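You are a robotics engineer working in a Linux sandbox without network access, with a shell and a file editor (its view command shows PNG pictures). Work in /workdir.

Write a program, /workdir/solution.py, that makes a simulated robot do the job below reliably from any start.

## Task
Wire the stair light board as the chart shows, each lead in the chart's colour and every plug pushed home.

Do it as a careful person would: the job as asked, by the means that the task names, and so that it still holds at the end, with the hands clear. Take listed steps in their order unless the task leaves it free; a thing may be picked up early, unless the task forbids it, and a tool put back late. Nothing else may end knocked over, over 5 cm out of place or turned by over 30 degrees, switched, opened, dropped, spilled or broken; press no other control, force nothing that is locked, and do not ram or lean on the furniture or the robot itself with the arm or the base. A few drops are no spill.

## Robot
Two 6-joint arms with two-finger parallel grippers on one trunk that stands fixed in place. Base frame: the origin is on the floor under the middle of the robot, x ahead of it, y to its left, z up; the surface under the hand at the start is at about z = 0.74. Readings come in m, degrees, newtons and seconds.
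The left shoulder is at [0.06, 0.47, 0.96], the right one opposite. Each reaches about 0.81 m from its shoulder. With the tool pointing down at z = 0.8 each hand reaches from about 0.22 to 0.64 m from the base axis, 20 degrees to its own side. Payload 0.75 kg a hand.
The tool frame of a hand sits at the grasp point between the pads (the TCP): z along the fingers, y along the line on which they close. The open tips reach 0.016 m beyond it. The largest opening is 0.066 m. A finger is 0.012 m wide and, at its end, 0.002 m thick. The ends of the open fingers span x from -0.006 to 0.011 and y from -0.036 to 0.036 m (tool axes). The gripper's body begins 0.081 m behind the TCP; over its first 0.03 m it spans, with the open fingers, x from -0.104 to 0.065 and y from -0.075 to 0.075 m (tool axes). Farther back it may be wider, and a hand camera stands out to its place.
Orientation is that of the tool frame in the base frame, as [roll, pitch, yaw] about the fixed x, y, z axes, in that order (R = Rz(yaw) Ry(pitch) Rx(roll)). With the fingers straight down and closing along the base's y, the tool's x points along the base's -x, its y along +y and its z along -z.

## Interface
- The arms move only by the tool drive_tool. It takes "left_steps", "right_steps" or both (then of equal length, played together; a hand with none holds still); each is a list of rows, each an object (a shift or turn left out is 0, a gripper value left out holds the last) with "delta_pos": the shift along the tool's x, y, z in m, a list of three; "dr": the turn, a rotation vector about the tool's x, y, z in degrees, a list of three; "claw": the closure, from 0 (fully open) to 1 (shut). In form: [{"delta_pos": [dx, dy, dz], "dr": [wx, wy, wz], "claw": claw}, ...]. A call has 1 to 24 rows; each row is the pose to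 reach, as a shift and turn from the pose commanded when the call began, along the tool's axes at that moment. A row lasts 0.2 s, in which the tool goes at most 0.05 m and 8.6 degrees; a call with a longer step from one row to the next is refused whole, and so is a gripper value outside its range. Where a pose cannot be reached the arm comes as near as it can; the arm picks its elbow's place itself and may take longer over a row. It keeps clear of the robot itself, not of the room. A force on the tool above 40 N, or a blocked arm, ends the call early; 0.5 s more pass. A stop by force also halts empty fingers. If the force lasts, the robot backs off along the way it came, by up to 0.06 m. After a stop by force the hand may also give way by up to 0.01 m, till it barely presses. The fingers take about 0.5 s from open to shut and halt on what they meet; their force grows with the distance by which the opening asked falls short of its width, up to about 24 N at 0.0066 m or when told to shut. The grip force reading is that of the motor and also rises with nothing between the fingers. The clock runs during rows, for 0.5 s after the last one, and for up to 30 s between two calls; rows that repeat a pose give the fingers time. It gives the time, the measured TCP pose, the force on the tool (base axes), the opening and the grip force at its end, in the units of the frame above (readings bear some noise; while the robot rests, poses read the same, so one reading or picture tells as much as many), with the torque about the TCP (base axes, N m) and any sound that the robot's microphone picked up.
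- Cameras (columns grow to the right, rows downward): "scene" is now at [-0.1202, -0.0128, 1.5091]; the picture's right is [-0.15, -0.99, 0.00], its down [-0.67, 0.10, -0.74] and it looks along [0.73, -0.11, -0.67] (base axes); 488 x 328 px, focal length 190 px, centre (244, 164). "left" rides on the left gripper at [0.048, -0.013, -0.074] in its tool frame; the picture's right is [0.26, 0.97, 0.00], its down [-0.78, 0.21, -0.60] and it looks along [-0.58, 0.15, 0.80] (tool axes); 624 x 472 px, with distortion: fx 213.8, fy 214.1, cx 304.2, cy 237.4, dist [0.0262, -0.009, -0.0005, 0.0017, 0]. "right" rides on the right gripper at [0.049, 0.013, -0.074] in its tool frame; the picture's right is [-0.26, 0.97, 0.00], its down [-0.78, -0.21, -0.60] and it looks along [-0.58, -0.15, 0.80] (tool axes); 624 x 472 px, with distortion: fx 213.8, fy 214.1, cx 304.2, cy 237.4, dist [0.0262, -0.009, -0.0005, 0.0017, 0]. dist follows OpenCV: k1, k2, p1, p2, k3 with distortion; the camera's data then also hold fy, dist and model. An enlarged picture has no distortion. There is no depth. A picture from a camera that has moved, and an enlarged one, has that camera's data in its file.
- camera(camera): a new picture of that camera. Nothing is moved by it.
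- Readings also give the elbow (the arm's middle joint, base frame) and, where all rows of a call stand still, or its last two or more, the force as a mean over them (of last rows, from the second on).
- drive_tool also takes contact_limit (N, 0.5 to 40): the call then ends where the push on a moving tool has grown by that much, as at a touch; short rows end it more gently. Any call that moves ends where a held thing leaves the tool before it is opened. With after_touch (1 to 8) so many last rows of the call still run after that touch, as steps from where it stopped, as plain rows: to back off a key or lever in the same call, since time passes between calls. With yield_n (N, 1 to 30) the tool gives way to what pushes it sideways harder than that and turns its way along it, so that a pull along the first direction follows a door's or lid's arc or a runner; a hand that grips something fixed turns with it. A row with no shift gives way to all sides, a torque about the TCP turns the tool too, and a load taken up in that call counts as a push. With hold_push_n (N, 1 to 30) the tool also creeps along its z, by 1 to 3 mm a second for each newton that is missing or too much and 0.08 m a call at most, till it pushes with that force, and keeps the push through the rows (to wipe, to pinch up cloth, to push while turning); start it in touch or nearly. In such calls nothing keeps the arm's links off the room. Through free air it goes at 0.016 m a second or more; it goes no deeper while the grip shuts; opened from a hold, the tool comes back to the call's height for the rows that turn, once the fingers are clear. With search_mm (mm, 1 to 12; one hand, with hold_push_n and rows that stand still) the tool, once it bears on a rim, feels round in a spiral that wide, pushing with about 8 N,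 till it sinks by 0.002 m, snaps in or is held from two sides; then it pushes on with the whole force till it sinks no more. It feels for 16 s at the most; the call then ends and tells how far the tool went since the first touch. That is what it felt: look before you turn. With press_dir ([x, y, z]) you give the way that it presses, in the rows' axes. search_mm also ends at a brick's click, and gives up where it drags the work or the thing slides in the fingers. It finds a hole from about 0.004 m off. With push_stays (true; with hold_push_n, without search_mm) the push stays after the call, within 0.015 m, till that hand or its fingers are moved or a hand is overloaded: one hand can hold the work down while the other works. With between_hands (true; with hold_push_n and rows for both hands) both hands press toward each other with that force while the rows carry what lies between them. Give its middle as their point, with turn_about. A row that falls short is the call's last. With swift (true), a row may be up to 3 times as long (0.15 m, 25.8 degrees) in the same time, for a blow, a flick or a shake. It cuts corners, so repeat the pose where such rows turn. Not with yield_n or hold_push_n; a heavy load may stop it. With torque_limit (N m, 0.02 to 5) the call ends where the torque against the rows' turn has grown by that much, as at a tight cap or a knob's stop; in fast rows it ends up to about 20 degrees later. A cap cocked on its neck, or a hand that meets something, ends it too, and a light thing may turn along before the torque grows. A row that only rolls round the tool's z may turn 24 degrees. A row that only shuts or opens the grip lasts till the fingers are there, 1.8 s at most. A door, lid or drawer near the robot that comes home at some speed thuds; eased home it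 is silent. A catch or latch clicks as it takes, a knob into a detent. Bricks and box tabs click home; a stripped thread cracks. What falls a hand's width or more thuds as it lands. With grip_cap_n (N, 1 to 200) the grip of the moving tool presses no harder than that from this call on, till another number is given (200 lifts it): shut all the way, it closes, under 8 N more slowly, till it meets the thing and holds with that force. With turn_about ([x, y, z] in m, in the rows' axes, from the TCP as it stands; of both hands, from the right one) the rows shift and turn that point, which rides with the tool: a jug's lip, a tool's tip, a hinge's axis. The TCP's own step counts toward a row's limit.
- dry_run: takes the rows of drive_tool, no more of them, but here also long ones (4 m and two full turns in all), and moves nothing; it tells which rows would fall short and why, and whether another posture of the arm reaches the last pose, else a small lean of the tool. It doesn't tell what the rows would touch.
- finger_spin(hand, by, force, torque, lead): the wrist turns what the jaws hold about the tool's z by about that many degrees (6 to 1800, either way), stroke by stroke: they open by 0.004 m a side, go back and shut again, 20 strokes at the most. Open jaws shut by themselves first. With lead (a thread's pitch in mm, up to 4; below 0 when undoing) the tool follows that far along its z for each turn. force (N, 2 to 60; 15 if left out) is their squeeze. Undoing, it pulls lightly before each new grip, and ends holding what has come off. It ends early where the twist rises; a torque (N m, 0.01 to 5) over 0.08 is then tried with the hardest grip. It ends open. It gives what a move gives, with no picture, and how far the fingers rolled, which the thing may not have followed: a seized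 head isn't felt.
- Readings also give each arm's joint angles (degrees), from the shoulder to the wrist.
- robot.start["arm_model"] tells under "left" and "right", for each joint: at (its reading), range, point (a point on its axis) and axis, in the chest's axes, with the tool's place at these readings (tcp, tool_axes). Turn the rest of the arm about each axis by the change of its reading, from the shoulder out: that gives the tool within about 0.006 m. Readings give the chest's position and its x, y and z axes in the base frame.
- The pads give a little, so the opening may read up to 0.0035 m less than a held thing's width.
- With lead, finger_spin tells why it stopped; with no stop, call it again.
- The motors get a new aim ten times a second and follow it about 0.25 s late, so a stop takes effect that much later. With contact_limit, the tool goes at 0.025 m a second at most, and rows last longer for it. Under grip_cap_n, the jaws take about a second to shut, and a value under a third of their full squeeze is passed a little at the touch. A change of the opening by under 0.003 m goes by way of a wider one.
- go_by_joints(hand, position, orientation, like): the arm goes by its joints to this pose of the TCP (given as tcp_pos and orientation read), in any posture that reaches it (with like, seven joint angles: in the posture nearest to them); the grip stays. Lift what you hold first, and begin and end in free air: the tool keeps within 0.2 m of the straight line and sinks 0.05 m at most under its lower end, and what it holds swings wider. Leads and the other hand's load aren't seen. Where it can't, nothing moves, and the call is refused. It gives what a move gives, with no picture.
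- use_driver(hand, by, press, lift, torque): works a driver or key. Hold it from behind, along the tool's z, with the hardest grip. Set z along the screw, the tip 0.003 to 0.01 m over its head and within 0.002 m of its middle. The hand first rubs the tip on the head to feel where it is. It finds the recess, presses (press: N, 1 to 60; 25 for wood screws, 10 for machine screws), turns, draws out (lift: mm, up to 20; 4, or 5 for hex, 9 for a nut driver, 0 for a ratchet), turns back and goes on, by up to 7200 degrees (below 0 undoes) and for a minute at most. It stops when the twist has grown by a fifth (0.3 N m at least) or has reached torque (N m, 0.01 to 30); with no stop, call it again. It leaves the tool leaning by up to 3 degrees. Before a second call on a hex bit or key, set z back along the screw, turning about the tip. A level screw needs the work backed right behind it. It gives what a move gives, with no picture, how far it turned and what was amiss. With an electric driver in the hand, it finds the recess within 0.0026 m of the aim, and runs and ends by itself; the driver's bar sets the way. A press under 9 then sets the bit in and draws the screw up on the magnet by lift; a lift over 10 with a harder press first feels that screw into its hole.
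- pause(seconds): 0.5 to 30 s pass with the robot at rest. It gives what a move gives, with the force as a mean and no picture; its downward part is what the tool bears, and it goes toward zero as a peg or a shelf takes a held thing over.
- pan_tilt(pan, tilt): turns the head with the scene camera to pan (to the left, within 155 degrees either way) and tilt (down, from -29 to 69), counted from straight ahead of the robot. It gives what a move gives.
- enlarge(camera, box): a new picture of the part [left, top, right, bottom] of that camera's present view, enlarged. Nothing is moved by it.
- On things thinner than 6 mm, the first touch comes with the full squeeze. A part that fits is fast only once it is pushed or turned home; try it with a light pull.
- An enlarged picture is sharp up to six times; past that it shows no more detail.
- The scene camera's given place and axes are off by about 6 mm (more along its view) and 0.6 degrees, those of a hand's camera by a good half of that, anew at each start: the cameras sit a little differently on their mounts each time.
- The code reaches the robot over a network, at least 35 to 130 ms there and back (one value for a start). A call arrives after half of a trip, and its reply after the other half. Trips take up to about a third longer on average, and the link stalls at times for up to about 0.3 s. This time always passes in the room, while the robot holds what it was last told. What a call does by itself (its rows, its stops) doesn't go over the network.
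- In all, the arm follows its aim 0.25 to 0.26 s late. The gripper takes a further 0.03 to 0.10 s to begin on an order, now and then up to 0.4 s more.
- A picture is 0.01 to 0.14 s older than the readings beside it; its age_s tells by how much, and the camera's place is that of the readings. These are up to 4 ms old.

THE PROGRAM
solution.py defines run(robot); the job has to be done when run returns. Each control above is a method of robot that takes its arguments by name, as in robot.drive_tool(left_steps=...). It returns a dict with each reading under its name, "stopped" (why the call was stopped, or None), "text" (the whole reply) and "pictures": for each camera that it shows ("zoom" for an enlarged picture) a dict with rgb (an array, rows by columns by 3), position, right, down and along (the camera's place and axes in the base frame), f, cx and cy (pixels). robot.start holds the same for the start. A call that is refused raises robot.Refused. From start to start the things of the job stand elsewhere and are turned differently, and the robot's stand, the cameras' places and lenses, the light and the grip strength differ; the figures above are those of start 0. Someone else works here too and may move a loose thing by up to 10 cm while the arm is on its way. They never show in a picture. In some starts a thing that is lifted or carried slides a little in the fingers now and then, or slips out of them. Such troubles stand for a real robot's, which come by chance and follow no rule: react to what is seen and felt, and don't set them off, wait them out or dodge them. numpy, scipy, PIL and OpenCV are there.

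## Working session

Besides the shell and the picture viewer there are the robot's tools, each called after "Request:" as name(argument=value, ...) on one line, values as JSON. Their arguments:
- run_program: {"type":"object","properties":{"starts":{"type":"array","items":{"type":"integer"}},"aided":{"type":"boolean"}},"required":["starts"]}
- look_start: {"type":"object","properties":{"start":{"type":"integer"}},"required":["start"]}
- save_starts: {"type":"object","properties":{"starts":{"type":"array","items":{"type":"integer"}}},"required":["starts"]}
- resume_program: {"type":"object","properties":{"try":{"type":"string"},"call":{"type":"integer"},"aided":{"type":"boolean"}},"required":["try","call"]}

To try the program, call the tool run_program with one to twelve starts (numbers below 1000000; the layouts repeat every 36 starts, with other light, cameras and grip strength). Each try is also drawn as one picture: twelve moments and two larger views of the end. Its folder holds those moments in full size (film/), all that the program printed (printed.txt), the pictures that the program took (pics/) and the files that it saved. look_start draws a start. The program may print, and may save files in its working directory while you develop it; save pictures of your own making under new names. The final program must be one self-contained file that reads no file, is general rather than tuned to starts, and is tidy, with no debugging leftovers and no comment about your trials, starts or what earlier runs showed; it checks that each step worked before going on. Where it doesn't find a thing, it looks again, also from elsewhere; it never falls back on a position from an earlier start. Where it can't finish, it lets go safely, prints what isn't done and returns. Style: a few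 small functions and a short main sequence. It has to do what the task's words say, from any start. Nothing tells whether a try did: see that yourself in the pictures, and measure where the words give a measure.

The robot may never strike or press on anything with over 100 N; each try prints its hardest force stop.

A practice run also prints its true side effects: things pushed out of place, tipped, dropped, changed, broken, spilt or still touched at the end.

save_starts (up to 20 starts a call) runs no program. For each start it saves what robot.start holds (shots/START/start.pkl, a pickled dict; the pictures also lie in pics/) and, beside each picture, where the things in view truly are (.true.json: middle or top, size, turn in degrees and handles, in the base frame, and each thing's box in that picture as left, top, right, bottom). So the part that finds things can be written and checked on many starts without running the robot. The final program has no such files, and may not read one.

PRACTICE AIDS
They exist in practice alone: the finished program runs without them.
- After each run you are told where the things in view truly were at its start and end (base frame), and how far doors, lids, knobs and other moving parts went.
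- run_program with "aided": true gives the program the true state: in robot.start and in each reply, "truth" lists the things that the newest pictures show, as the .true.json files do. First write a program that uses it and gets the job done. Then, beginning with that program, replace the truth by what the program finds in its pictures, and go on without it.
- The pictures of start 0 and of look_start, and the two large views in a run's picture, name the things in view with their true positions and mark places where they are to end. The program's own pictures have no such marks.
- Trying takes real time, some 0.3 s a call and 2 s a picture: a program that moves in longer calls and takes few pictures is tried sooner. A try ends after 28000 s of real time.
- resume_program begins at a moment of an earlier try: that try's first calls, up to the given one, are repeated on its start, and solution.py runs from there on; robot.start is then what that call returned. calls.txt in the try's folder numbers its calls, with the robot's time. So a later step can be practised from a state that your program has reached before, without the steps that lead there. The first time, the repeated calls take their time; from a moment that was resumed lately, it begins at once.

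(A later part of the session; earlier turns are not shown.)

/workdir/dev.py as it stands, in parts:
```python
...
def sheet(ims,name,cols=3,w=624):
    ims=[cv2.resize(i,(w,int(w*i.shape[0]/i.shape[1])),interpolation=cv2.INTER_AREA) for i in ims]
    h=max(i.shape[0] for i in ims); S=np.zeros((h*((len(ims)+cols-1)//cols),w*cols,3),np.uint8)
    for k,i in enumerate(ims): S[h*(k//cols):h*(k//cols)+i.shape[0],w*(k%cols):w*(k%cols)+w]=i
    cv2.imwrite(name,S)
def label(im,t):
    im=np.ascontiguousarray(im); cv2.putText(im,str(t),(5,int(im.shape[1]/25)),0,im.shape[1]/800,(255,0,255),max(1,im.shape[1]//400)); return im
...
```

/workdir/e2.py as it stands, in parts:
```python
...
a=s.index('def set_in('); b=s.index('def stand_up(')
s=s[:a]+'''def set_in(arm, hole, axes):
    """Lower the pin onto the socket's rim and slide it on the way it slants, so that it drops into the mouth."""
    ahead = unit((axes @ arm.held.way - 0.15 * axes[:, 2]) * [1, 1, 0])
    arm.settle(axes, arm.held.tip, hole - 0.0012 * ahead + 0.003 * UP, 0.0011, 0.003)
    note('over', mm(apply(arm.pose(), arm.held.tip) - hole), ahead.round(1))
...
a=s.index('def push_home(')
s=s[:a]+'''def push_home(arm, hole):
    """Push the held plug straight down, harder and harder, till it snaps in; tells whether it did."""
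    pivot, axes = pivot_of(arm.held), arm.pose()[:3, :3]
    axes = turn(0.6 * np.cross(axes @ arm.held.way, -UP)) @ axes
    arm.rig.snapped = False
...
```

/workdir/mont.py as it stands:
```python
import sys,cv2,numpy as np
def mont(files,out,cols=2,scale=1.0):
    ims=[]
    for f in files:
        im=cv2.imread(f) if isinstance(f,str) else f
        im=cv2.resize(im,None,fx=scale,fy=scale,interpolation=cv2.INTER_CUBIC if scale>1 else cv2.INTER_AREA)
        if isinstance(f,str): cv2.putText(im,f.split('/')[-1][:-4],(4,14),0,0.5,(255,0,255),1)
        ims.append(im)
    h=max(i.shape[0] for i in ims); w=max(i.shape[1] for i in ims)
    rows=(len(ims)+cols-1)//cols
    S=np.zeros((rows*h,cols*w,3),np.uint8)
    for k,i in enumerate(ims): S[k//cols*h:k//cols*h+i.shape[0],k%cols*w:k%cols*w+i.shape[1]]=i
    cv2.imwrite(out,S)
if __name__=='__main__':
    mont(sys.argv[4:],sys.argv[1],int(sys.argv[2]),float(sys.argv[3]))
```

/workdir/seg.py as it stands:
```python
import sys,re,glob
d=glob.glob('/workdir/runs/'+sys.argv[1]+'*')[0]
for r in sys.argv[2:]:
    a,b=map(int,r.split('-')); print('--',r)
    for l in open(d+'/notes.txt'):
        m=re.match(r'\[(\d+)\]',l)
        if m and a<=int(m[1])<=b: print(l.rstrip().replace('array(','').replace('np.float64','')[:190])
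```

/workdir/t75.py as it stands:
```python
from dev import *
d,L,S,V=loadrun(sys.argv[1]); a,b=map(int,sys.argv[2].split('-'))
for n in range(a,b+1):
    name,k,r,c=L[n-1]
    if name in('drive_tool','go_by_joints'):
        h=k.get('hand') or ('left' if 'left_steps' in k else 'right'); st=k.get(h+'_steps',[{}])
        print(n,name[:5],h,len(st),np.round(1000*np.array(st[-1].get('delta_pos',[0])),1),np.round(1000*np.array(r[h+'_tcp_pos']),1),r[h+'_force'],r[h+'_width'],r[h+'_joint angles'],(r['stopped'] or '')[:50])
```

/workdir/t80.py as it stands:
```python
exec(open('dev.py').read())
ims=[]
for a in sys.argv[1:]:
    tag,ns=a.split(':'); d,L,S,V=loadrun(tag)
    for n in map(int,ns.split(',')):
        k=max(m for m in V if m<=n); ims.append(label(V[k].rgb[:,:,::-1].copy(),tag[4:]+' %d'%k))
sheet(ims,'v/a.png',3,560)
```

```bash
cd /workdir; cp -r src old/src_044; for s in 337 344 346 350; do echo == $s; grep -n "PLAN\|TROUBLE\|FETCH\|LAY AGAIN\|PUT DOWN\|PRESS\|LANDED\|STOP\|gap [1-9]" runs/044_start$s/notes.txt | cut -d: -f2- | sed 's/np.float64//g; s/array//' | cut -c1-130; done
```

```text
== 337
[51] PLAN 4.7 left [0.509 0.3   0.746] th70 g0 (0.7) -> downstairs 1 b50 sw-15 (3.6) L[35. 24.]
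[97] LANDED (([56.3, 30.2,  6. ]), (130.1), (-76.0))
[97] PLAN 3.6 right [ 0.511 -0.072  0.781] th100 g0 (0.6) -> upstairs 1 b55 sw15 (0.7)
[133] standing [ 0.1 -0.2] 0.92 0.93 gap 4.7 TRUE d[-7. -0. -2.] z0.793 tilt 0/1
[141] PRESS 10.4 right [ 0.573 -0.067  0.79 ] th30 g90 (10.4)
[144] standing [-0.   0.3] 0.73 0.98 gap 5.1 TRUE d[-8. -1. -1.] z0.793 tilt 0/0
[146] standing [ 0.6 -0. ] 0.77 0.96 gap 5.1 TRUE d[-7. -1. -1.] z0.793 tilt 0/0
[167] PLAN 4.2 right [ 0.557 -0.286  0.746] th90 g0 (0.2) -> upstairs 2 b55 sw15 (2.6) L[-25. -36.]
[214] LANDED (([-54.5, -26.9,   6. ]), (133.1), (-103.0))
[214] PLAN 2.7 left [0.443 0.032 0.781] th90 g8 (0.7) -> downstairs 2 b55 sw0 (0.6)
[258] PLAN 2.8 right [ 0.525 -0.398  0.746] th80 g0 (0.2) -> lamp N b55 sw0 (2.0) L[-15. -56.]
[300] LANDED (([  0.7, -86.8,   6. ]), (94.5), (-146.0))
[300] PLAN 2.6 right [ 0.389 -0.029  0.781] th80 g0 (0.4) -> supply N b55 sw-15 (0.6)
[345] PLAN 2.9 left [0.425 0.428 0.746] th70 g0 (0.4) -> supply L b55 sw15 (2.3) L[-115.  -20.]
[389] LANDED (([ -21.7, -127.5,  -28.5]), (48.7), (-116.0))
[389] LAY AGAIN 2.2 left [ 0.385 -0.007  0.79 ] th35 g90 (0.2) -> supply L b35 sw15 (2.0) L[-115.  -20.]
[409] STOPPED stopped in row 1 (left hand): the force on the tool passed its limit at 40 N (the readings are from after the stop);
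[444] LANDED (([-124.8,    5.5,    6. ]), (139.1), (176.0))
[444] PLAN 2.0 left [0.467 0.106 0.781] th80 g0 (0.8) -> fuse IN b55 sw0 (0.5)
[453] STOPPED stopped in row 1 (left hand): the force on the tool passed its limit at 40 N (the readings are from after the stop);
[458] TROUBLE the red plug was not made out over its socket
[459] PUT DOWN 4.9 left [0.433 0.076 0.781] th90 g8 (0.4)
[472] LANDED (([-125.5,    5.4,    6. ]), (139.6), (176.0))
[472] PLAN 2.1 left [0.467 0.106 0.781] th80 g0 (0.7) -> fuse IN b55 sw-15 (0.7)
[508] standing [ 1.6 -3.3] 0.32 0.74 gap 1.3 TRUE d[-6. -4.  1.] z0.788 tilt 0/1
[516] PRESS 12.3 left [0.378 0.066 0.79 ] th45 g90 (12.3)
[548] PLAN 4.2 right [ 0.422 -0.34   0.746] th70 g0 (0.4) -> lamp L b50 sw-15 (3.4) L[255.   1.]
[592] LANDED (([270.6,  24.4, -28.5]), (142.0), (-29.0))
[592] PLAN 4.9 right [ 0.529 -0.285  0.746] th90 g8 (0.5) -> upstairs COM b55 sw45 (2.1)
[635] PLAN 3.7 left [0.427 0.264 0.746] th70 g0 (0.4) -> fuse OUT b50 sw15 (2.8) L[-243.   23.]
[680] LANDED (([-230.4,   30.3,  -28.5]), (113.8), (-162.0))
[680] PLAN 4.2 left [0.481 0.213 0.746] th90 g8 (0.9) -> downstairs COM b55 sw-30 (1.2)
== 344
[51] PLAN 6.2 left [0.29  0.303 0.746] th70 g0 (0.3) -> supply L b35 sw-45 (4.6) L[19. 20.]
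[93] standing [-0.5  0.6] 0.72 0.95 gap 3.2 TRUE d[-6.  1. -2.] z0.792 tilt 1/1
[101] PRESS 1.9 right [0.233 0.06  0.79 ] th35 g90 (1.9)
[105] standing [0. 0.] 0.72 0.98 gap 3.1 TRUE d[-6.  3. -1.] z0.792 tilt 1/2
[107] standing [-0.7 -0.9] 0.55 0.75 gap 3.3 TRUE d[-6.  2. -1.] z0.792 tilt 1/2
[131] LANDED (([34.7, 12.8,  6. ]), (115.8), (92.0))
[131] PLAN 4.5 left [0.334 0.005 0.781] th80 g0 (0.1) -> fuse IN b50 sw-60 (3.4)
[175] PLAN 6.4 right [ 0.34  -0.408  0.746] th70 g0 (0.3) -> supply N b35 sw30 (4.7) L[-16.  21.]
[228] LANDED (([-26.8,   0.2,   6. ]), (101.0), (84.0))
[228] PLAN 6.6 right [0.321 0.066 0.781] th90 g8 (1.6) -> lamp N b55 sw60 (3.6)
[273] PLAN 2.2 left [0.378 0.381 0.746] th70 g0 (0.3) -> downstairs 1 b50 sw0 (1.4) L[41. 33.]
[312] LANDED (([60.9, 31.7,  6. ]), (133.4), (-73.0))
[312] PLAN 1.7 right [ 0.354 -0.021  0.781] th80 g0 (0.5) -> upstairs 1 b55 sw0 (0.4)
[352] PLAN 4.0 right [ 0.446 -0.219  0.746] th90 g8 (0.4) -> upstairs 2 b55 sw15 (2.3) L[-42. -12.]
[397] LANDED (([-48.1,  -6.2,   6. ]), (117.5), (-98.0))
[397] PLAN 1.4 left [0.314 0.087 0.781] th80 g0 (0.1) -> downstairs 2 b55 sw-15 (0.6)
[437] PLAN 4.9 left [0.375 0.438 0.746] th70 g0 (0.3) -> downstairs COM b45 sw0 (3.8) L[-17.   0.]
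[480] LANDED (([-10.5,  42.8,   6. ]), (121.5), (-68.0))
[480] PLAN 8.5 left [0.364 0.051 0.781] th100 g0 (3.4) -> fuse OUT b55 sw-45 (2.6)
[526] PLAN 5.1 right [ 0.287 -0.229  0.746] th70 g0 (0.3) -> upstairs COM b45 sw-15 (4.0) L[230.  78.]
[568] LANDED (([232.7, 100.1, -29.2]), (132.3), (-31.0))
[568] PLAN 5.2 right [ 0.424 -0.192  0.746] th90 g0 (1.0) -> lamp L b55 sw45 (2.6)
[611] standing [ 0.4 -0.6] 0.68 0.83 gap 2.3 TRUE d[-6.  2. -2.] z0.791 tilt 1/2
[619] PRESS 13.0 right [ 0.278 -0.111  0.79 ] th35 g90 (13.0)
[623] standing [ 1.  -0.4] 0.68 0.95 gap 2.5 TRUE d[-6.  2. -1.] z0.791 tilt 1/1
[642] standing [ 0.7 -0.4] 0.7 0.91 gap 2.2 TRUE d[-6.  2. -1.] z0.791 tilt 1/1
[642] TROUBLE the plug in lamp L did not go home
[650] PRESS 13.0 right [ 0.278 -0.111  0.79 ] th30 g90 (13.0)
[653] standing [-0.  -0.2] 0.7 0.96 gap 2.3 TRUE d[-7.  2. -1.] z0.791 tilt 1/1
== 346
[51] PLAN 2.5 left [0.492 0.254 0.746] th80 g0 (0.2) -> downstairs 1 b55 sw0 (1.6) L[44. 38.]
[93] LANDED (([65.2, 40. ,  6. ]), (133.9), (-59.0))
[93] PLAN 1.3 right [ 0.419 -0.13   0.781] th80 g0 (0.2) -> upstairs 1 b55 sw0 (0.4)
[133] PLAN 4.0 right [ 0.511 -0.481  0.746] th80 g0 (0.1) -> supply N b45 sw30 (2.5) L[-21.  19.]
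[216] TROUBLE the blue plug has slipped in the fingers
[219] PUT DOWN 5.7 right [ 0.308 -0.149  0.781] th110 g0 (0.3)
[232] PLAN 4.0 right [ 0.348 -0.127  0.781] th70 g0 (0.5) -> supply N b40 sw30 (2.5) L[-21.  19.]
[347] LANDED (([ -4.5, -92.1,   6. ]), (27.5), (-173.0))
[347] PLAN 9.3 right [ 0.289 -0.056  0.781] th90 g0 (5.8) -> lamp N b55 sw45 (2.2)
[396] PLAN 3.2 right [ 0.405 -0.369  0.746] th70 g0 (0.4) -> upstairs 2 b50 sw30 (2.4) L[-39. -17.]
[442] LANDED (([-19.7, -85.6,   6. ]), (151.2), (-94.0))
[442] PLAN 3.5 left [ 0.296 -0.041  0.781] th90 g8 (1.6) -> downstairs 2 b55 sw0 (0.5)
[484] PLAN 5.5 left [0.343 0.281 0.746] th60 g0 (1.1) -> supply L b30 sw0 (3.5) L[-99.  -3.]
[528] standing [ 0.1 -0.1] 0.63 0.77 gap 2.8 TRUE d[-3. -4. -2.] z0.792 tilt 2/4
[536] PRESS 0.3 left [ 0.294 -0.038  0.79 ] th30 g90 (0.3)
[540] standing [ 0.2 -0.1] 0.65 0.74 gap 2.9 TRUE d[-4. -4. -2.] z0.792 tilt 2/4
[553] standing [0.4 0.1] 0.63 0.74 gap 2.9 TRUE d[-3. -3. -2.] z0.792 tilt 2/4
[553] TROUBLE the plug in supply L did not go home
[561] LAY AGAIN 3.7 left [ 0.294 -0.038  0.79 ] th30 g90 (0.3) -> supply L b30 sw0 (3.5) L[-99.  -3.]
[565] standing [0.2 0.1] 0.63 0.74 gap 2.9 TRUE d[-4. -3. -2.] z0.792 tilt 2/4
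[634] LANDED (([-83.2, -23.6,   6. ]), (89.1), (164.0))
[634] PLAN 2.5 left [0.361 0.02  0.781] th80 g0 (0.7) -> fuse IN b55 sw-30 (1.1)
[677] PLAN 3.8 left [0.391 0.192 0.746] th70 g0 (0.4) -> fuse OUT b45 sw15 (2.7) L[-252.    9.]
[718] LANDED (([-240.5,   15. ,  -28.6]), (112.3), (-159.0))
[718] PLAN 4.3 left [0.405 0.176 0.746] th100 g0 (0.1) -> downstairs COM b55 sw-30 (1.2)
[761] PLAN 4.3 right [ 0.309 -0.379  0.746] th70 g0 (0.3) -> upstairs COM b50 sw0 (3.5) L[242.  46.]
[804] LANDED (([229.9,  68.5, -28.6]), (113.8), (-39.0))
[804] PLAN 3.6 right [ 0.441 -0.296  0.746] th80 g8 (1.5) -> lamp L b45 sw0 (0.7)
== 350
[51] PLAN 4.6 right [ 0.462 -0.278  0.746] th70 g0 (0.4) -> upstairs 1 b55 sw15 (3.9) L[ 20. -17.]
[94] standing [-0.7 -0.2] 0.72 0.88 gap 2.3 TRUE d[ 9. -7.  1.] z0.791 tilt 1/2
[102] PRESS 0.2 right [ 0.577 -0.079  0.791] th40 g90 (0.2)
[105] standing [0.6 0.2] 0.55 0.87 gap 2.4 TRUE d[10. -8.  1.] z0.791 tilt 1/3
[121] standing [0.6 0.3] 0.58 0.88 gap 2.3 TRUE d[10. -8.  1.] z0.791 tilt 2/2
[121] TROUBLE the plug in upstairs 1 did not go home
[129] LAY AGAIN 6.5 right [ 0.577 -0.079  0.791] th40 g90 (0.2) -> upstairs 1 b40 sw45 (6.3) L[ 99. -16.]
[132] standing [0.5 0. ] 0.57 0.83 gap 2.5 TRUE d[10. -8.  1.] z0.791 tilt 2/3
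[149] STOPPED stopped in row 1 (right hand): the force on the tool passed its limit at 40 N (the readings are from after the stop)
[184] LANDED (([95.4, 23.1,  6. ]), (78.6), (-37.0))
[184] PLAN 5.1 right [ 0.507 -0.115  0.782] th90 g8 (0.9) -> downstairs 1 b55 sw-15 (2.0)
[225] PLAN 3.9 right [0.383 0.033 0.782] th70 g0 (1.2) -> upstairs COM b50 sw15 (2.2) L[17.  1.]
[271] LANDED (([58.3, 35.4,  6. ]), (73.2), (-141.0))
[271] PLAN 4.5 right [ 0.52  -0.078  0.782] th90 g8 (2.3) -> lamp L b55 sw0 (0.8)
[314] PLAN 4.5 left [0.355 0.324 0.746] th70 g0 (0.3) -> downstairs 2 b55 sw-15 (3.9) L[-17. -64.]
[354] LANDED (([ -9.1, -66.9,   6. ]), (121.4), (-106.0))
[354] PLAN 5.6 left [ 0.419 -0.01   0.782] th100 g0 (0.6) -> upstairs 2 b55 sw15 (1.8)
[390] TROUBLE the yellow plug has slipped in the fingers
[393] PUT DOWN 8.2 left [0.438 0.115 0.782] th80 g0 (0.4)
[406] LANDED (([-106. ,  -37.7,    6. ]), (95.0), (-170.0))
[406] PLAN 5.2 left [0.449 0.087 0.782] th90 g0 (0.4) -> upstairs 2 b50 sw15 (2.1)
[449] PLAN 2.7 left [0.505 0.441 0.746] th70 g0 (0.5) -> fuse IN b50 sw0 (1.8) L[ 18. -67.]
[511] LANDED (([  25.7, -131.3,  -30.5]), (131.8), (-88.0))
[511] LAY AGAIN 3.3 left [0.399 0.076 0.791] th50 g90 (0.4) -> fuse IN b50 sw0 (2.9) L[  4. -29.]
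[581] LANDED (([ 48. , -62.2,   6. ]), (145.4), (-34.0))
[581] PLAN 2.6 right [ 0.423 -0.067  0.782] th80 g0 (1.5) -> supply L b55 sw0 (0.4)
[626] PLAN 8.0 right [ 0.388 -0.385  0.746] th70 g0 (0.4) -> supply N b55 sw0 (7.4) L[21. 27.]
[667] LANDED (([22.4, 66.1,  6. ]), (154.2), (42.0))
[667] LAY AGAIN 8.6 right [ 0.397 -0.041  0.791] th30 g90 (0.2) -> supply N b30 sw0 (8.4) L[21. 27.]
[688] STOPPED stopped in row 1 (right hand): the force on the tool passed its limit at 40 N (the readings are from after the stop)
[723] LANDED (([29.7, 49.5,  6. ]), (137.8), (29.0))
[723] PLAN 10.2 right [ 0.534 -0.05   0.782] th80 g16 (8.9) -> lamp N b55 sw0 (0.6)
[763] PLAN 4.1 left [0.441 0.233 0.746] th70 g0 (0.5) -> fuse OUT b50 sw15 (3.2) L[-250.   11.]
[807] LANDED (([-232.3,   30.5,  -30.5]), (115.7), (-149.0))
[807] PLAN 5.5 left [0.519 0.212 0.746] th90 g8 (1.3) -> downstairs COM b55 sw-45 (2.1)
```

```bash
cd /workdir && cat > t92.py <<'E'
exec(open('dev.py').read())
import glob
ims=[]
for d in sorted(glob.glob('runs/%s_start*'%sys.argv[1])):
    fs=sorted(glob.glob(d+'/pics/*zoom*.png'))
    ims.append(label(cv2.imread(fs[-3]),d[9:]))
sheet(ims,'v/a.png',3,640)
E
ls runs/044_start318/pics | tail -8; python3 t92.py 044
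```

```text
666_zoom.json
666_zoom.png
667_zoom.json
667_zoom.png
668_zoom.json
668_zoom.png
669_zoom.json
669_zoom.png
```

View /workdir/v/a.png

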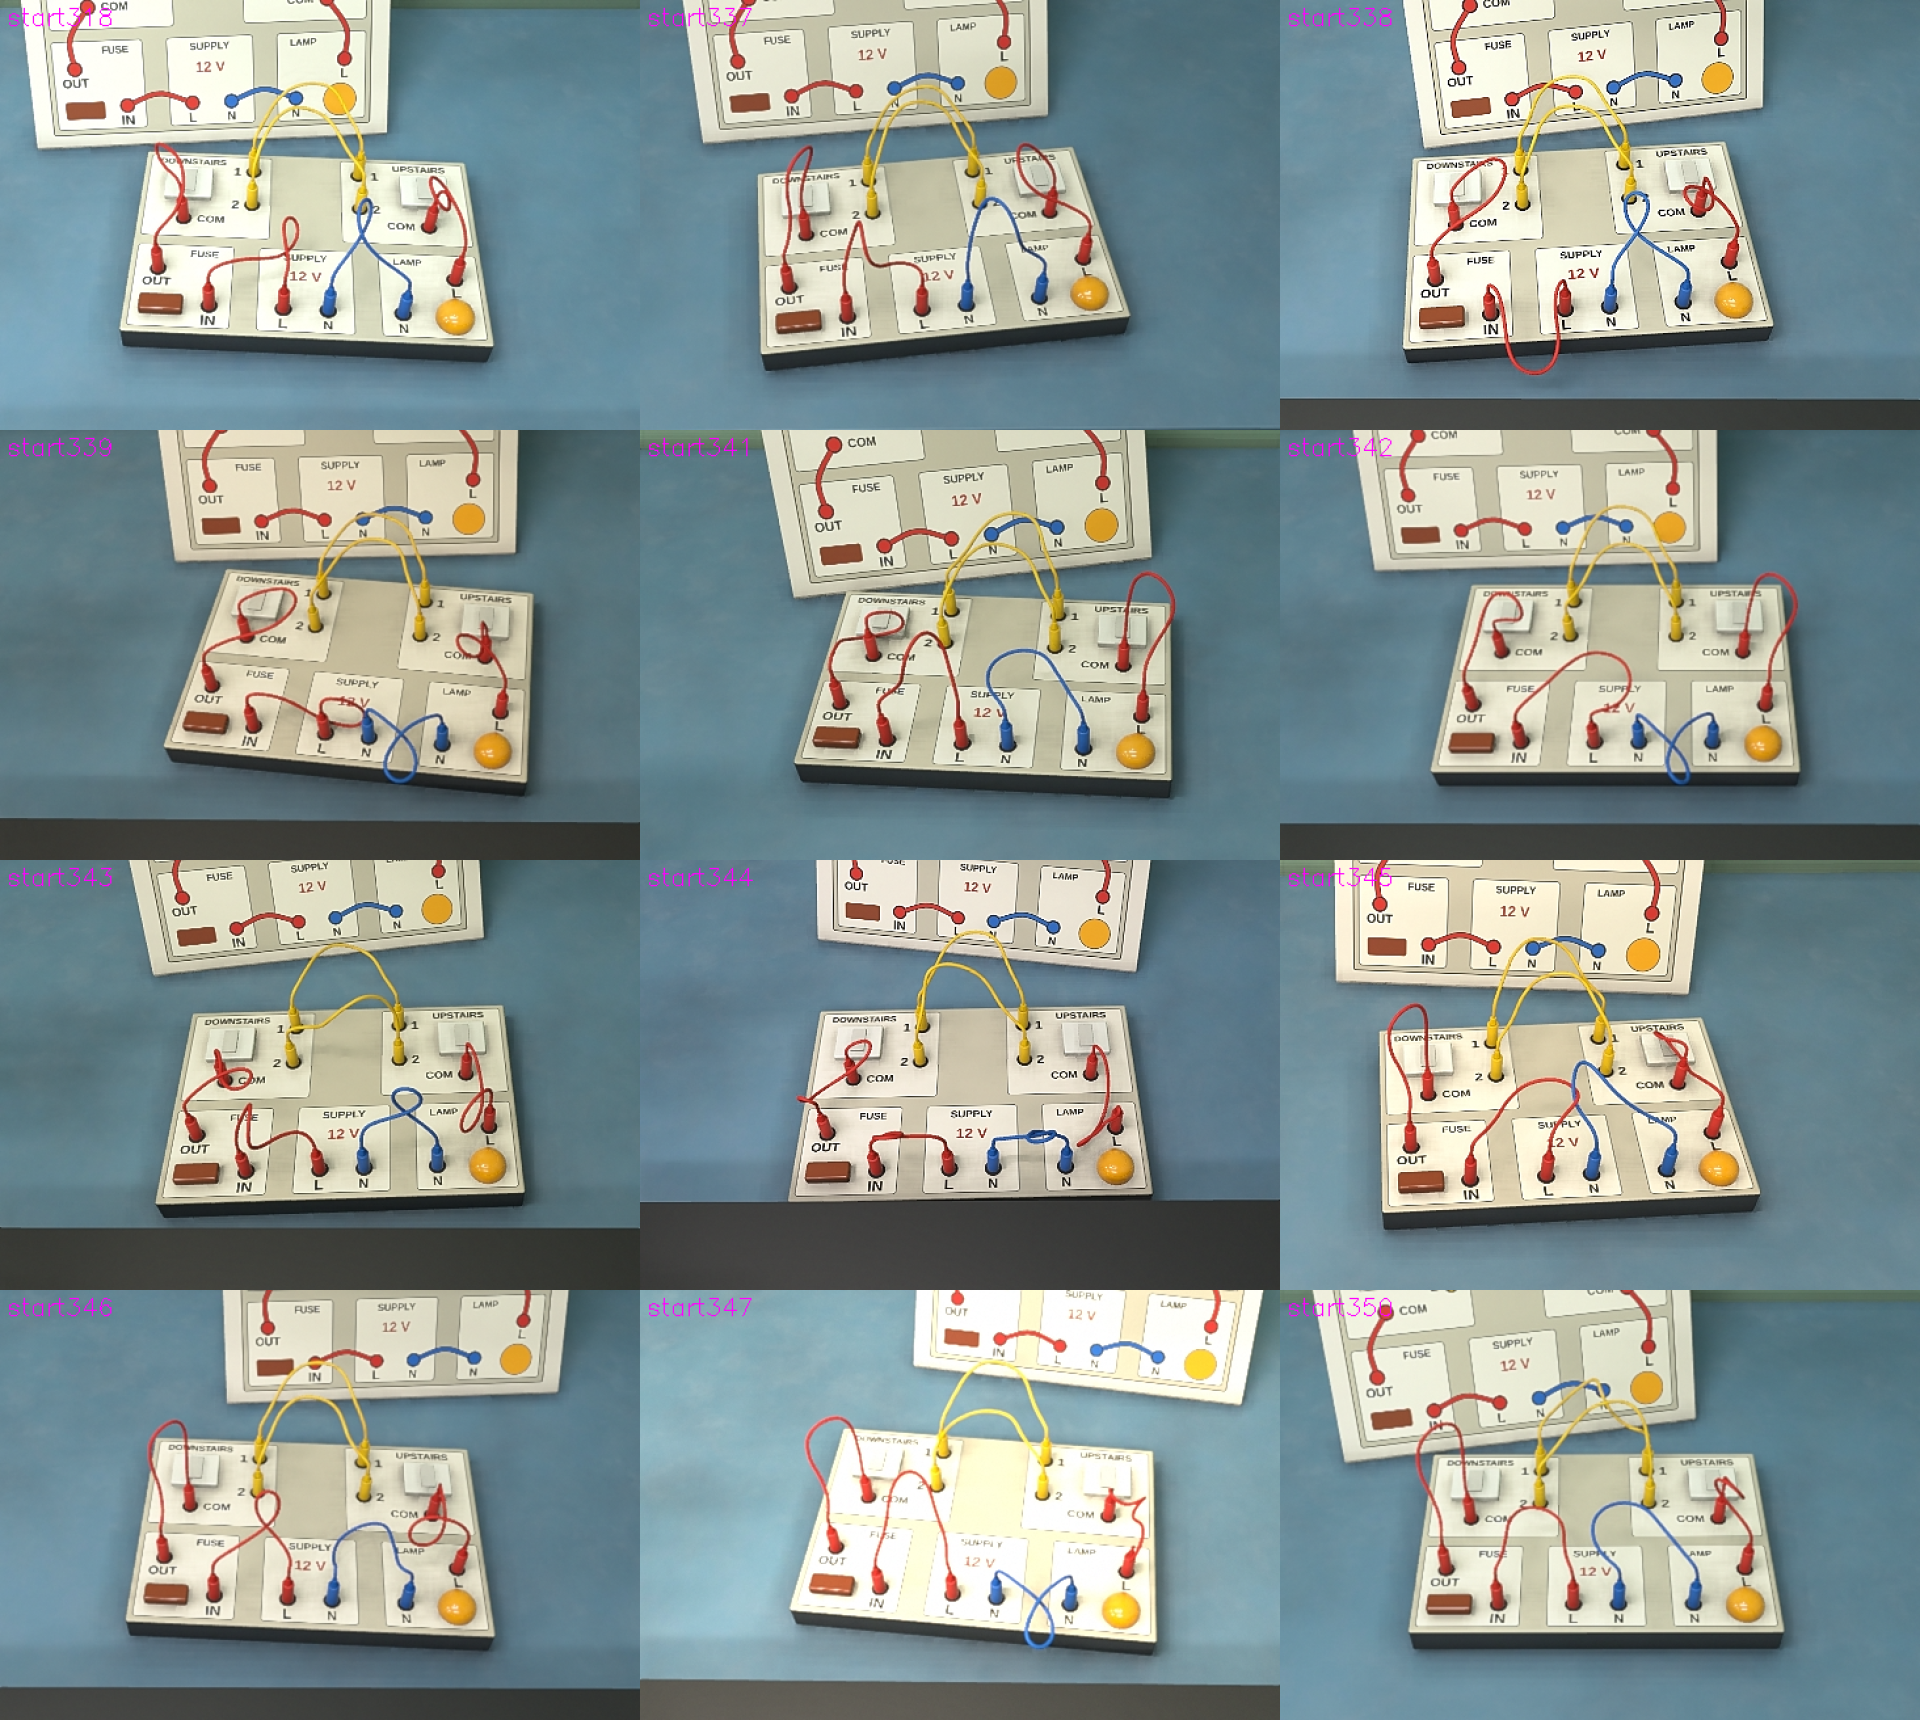

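```bash
cd /workdir && python3 seg.py 044_start337 444-460 | cut -c1-200; python3 t75.py 044_start337 446-456 | cut -c1-200; python3 seg.py 044_start344 596-675 | cut -c1-160; python3 t80.py 044_start337:447,456,508 044_start344:611,623,642 044_start350:94,105,121
```

```text
-- 444-460
[444] snap 5 loose 7 standing 7 home t 548.1
[444] LANDED ([-124.8,    5.5,    6. ]), (139.1), (176.0))
[444] PLAN 2.0 left [0.467 0.106 0.781] th80 g0 (0.8) -> fuse IN b55 sw0 (0.5)
[447] locate [-1.4  1.7 -2.3] [-0.1   1.   -0.02] 0.97 TRUE d[-6.  2. -4.] z0.782 tilt 90/89
[452] at grasp [-0.3  0.6 -2. ]
[453] STOPPED stopped in row 1 (left hand): the force on the tool passed its limit at 40 N (the readings are from after the stop); the commanded pose is now the measured one
[453] gripped 0.0105 [ 7.3 -0.  15.1] th 80 piv [ 5.6 -3.6]
[457] side look [ 5.3 -2.8 16.3] th 88 piv [ 3.  -5.7] [0.14 0.03] 1.0 [ 1.4 -0.5  0.2]
[457] side look [-8.4 -2.5 16.5] th 114 piv [-12.3  -1.1] [0.21 0.27] 1.0 [ 1.4 -0.5  0.2]
[458] wide [ 8.4 -2.8 15.5] th 80 piv [ 6.8 -3.8] 0.11 -> [-15.9  -0.   29. ] th 122 piv [-25.3  -5.8] 0.36
[458] held [-15.9  -0.   29. ] th 122 piv [-25.3  -5.8] [0.36] TRUE d[ 7. 46. 34.] z0.789 tilt 1/67
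[458] TROUBLE the red plug was not made out over its socket
[459] pull 2 [ 0.8 -3.3 19.2] [5.4, -6.2, -5.5]
[459] PUT DOWN 4.9 left [0.433 0.076 0.781] th90 g8 (0.4)
446 drive left 21 [ -3.2 -48.4 475.9] [472.1  84.1 824.9] [1.1, -1.3, 3.2] 0.0196 [44.2, 57.2, 0.0, 42.1, -3.0, 85.4, -37.9] 
448 drive left 1 [2.7 3.2 4.5] [468.   91.9 797.8] [15.8, -16.4, -3.2] 0.0196 [43.4, 57.3, 0.0, 47.2, -1.7, 80.9, -34.8] 
449 drive left 1 [-5.3  1.5 -7.5] [470.9  88.6 803.6] [0.2, -0.4, -5.2] 0.0196 [43.4, 56.6, 0.0, 47.3, -1.6, 80.0, -34.7] 
450 drive left 3 [ 7.6 -5.8 34.6] [468.8  89.6 792.2] [3.1, -1.5, 6.6] 0.0197 [43.5, 57.4, 0.0, 48.2, -1.7, 78.9, -34.6] 
451 drive left 1 [1.7 4.1 2.7] [469.1  89.8 792.1] [-13.0, 12.2, 9.9] 0.0189 [43.5, 57.4, 0.0, 48.2, -1.7, 78.8, -34.6] 
452 drive left 1 [-0.2  1.2  2.5] [470.8  89.8 791.6] [3.8, -3.5, 16.5] 0.0204 [43.5, 57.4, 0.0, 48.2, -1.9, 78.5, -35.1] 
453 drive left 1 [0] [470.4  89.4 792. ] [-1.9, 1.6, 3.6] 0.0105 [43.6, 57.4, 0.0, 48.1, -2.2, 78.6, -35.4] stopped in row 1 (left hand): the force on the too
454 drive left 18 [ -0.9 -83.4 -61. ] [393.   67.4 861.6] [1.3, -0.3, 4.1] 0.0121 [50.8, 24.1, 0.0, 120.1, 2.6, -22.6, 4.9] 
455 drive left 3 [19.4  5.4 13.3] [394.1  70.4 836.3] [-1.1, 3.0, 4.2] 0.0121 [50.9, 27.9, 0.0, 120.1, 4.6, -25.8, 3.8] 
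-- 596-675
[596] side look [1.4 0.7 8.4] th 53 piv [-2.2  1. ] [0.71 0.72] 0.85 [ 0.7 -0.1  0.6]
[596] sure
[596] wide [3.3 0.8 9.2] th 54 piv [-0.1  1.5] 0.55 -> [0.9 0.3 9.7] th 55 piv [-1.7 -0.2] 0.81
[596] held [0.9 0.3 9.7] th 55 piv [-1.7 -0.2] [0.81] TRUE d[-6.  2. -2.] z0.799 tilt 2/0
[596] stood [-1.3  1.7 -3.1] 0.0
[597] push 1 [-1.4  1.5 23.9] 3.4 [-4.4, -2.9, 6.6] TRUE d[-7.  3. -0.] z0.798 tilt 2/0
[598] push 4 [-1.6  1.5 21. ] 6.3 [-4.1, -1.6, 6.3] TRUE d[-7.  3. -1.] z0.796 tilt 2/0
[599] push 8 [-1.3  1.8 18.8] 8.5 [-2.7, -0.9, 11.9] TRUE d[-7.  3. -1.] z0.794 tilt 2/0
[600] push 11 [-1.2  1.4 16.8] 10.5 [-5.3, -3.4, 16.5] TRUE d[-7.  3. -1.] z0.792 tilt 2/1
[601] push 14 [-1.   1.6 16.1] 11.2 [-6.0, -6.2, 21.9] TRUE d[-7.  3. -1.] z0.791 tilt 2/1
[602] push 17 [-1.   1.5 15.6] 11.7 [-5.0, -6.6, 23.5] TRUE d[-7.  3. -1.] z0.790 tilt 2/1
[603] push 20 [-1.   1.6 15.6] 11.7 [-7.4, -6.1, 25.8] TRUE d[-7.  3. -1.] z0.790 tilt 2/1
[604] push 23 [-0.9  1.7 15.6] 11.7 [-5.1, -7.6, 31.1] TRUE d[-7.  3. -1.] z0.790 tilt 1/1
[607] held [1.5 0.6 8.9] th 54 piv [-1.8  0.7] [0.72] TRUE d[-6.  2. -1.] z0.790 tilt 1/1
[607] pushed False 11.6
[611] standing [ 0.4 -0.6] 0.68 0.83 gap 2.3 TRUE d[-6.  2. -2.] z0.791 tilt 1/2
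[616] board 0.81 0.0
[619] snap 0 loose 12 standing 11 home t 761.8
[619] PRESS 13.0 right [ 0.278 -0.111  0.79 ] th35 g90 (13.0)
[623] standing [ 1.  -0.4] 0.68 0.95 gap 2.5 TRUE d[-6.  2. -1.] z0.791 tilt 1/1
[626] at grasp [0.7 0.9 0.2]
[627] gripped 0.0107 [ 5.5 -0.  14.2] th 35 piv [4.7 0.3]
[628] push 1 [ 0.6  0.6 22.1] 11.6 [-6.6, -10.6, 13.1] TRUE d[-6.  2. -1.] z0.791 tilt 0/1
[629] push 4 [ 1.   2.  21.7] 12.0 [-6.2, -8.6, 15.2] TRUE d[-6.  3. -1.] z0.791 tilt 3/1
[630] push 8 [ 1.2  2.8 21.5] 12.2 [-5.6, -6.9, 15.9] TRUE d[-7.  4. -2.] z0.791 tilt 4/1
[631] push 11 [ 0.8  2.9 21.3] 12.4 [-3.0, -1.4, 16.6] TRUE d[-6.  4. -2.] z0.791 tilt 4/1
[632] push 14 [ 0.6  2.5 20.9] 12.8 [-3.1, -1.8, 18.7] TRUE d[-6.  3. -2.] z0.791 tilt 3/1
[633] push 17 [ 0.5  2.6 21. ] 12.7 [-7.5, -5.8, 21.0] TRUE d[-6.  4. -2.] z0.791 tilt 3/1
[634] push 20 [ 0.4  2.5 20.5] 13.1 [-4.2, -3.0, 22.7] TRUE d[-6.  4. -2.] z0.791 tilt 3/1
[635] push 23 [ 0.5  2.5 20.4] 13.2 [-8.0, -7.2, 26.1] TRUE d[-6.  4. -2.] z0.790 tilt 3/1
[638] held [ 5.1  0.1 15.1] th 35 piv [ 5.3 -0.5] [0.69] TRUE d[-5.  4. -3.] z0.790 tilt 3/1
[638] pushed False 13.9
[642] standing [ 0.7 -0.4] 0.7 0.91 gap 2.2 TRUE d[-6.  2. -1.] z0.791 tilt 1/1
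[642] TROUBLE the plug in lamp L did not go home
[647] board 0.81 0.0
[650] snap 0 loose 12 standing 11 home t 794.2
[650] PRESS 13.0 right [ 0.278 -0.111  0.79 ] th30 g90 (13.0)
[653] standing [-0.  -0.2] 0.7 0.96 gap 2.3 TRUE d[-7.  2. -1.] z0.791 tilt 1/1
[657] at grasp [-0.8  0.5  1. ]
[658] gripped 0.0105 [ 6.5 -0.  15. ] th 30 piv [5.8 1.2]
[659] push 1 [ 0.2  0.8 23.1] 11.7 [-0.1, -3.4, 9.5] TRUE d[-8.  2. -1.] z0.791 tilt 4/0
[660] push 4 [ 0.3  1.1 22.9] 11.9 [0.6, -6.3, 9.5] TRUE d[-8.  2. -0.] z0.790 tilt 4/0
[661] HEARD snap
[661] push 8 [ 0.4  1.1 21.3] 13.6 [-3.8, -6.3, 14.0] TRUE d[-8.  2. -1.] z0.789 tilt 4/0
[662] pushed True 14.1
[666] standing [ 0.1 -0.3] 0.73 0.93 gap 0.3 TRUE d[-7.  2. -1.] z0.789 tilt 1/1
[671] board 0.81 0.0
```

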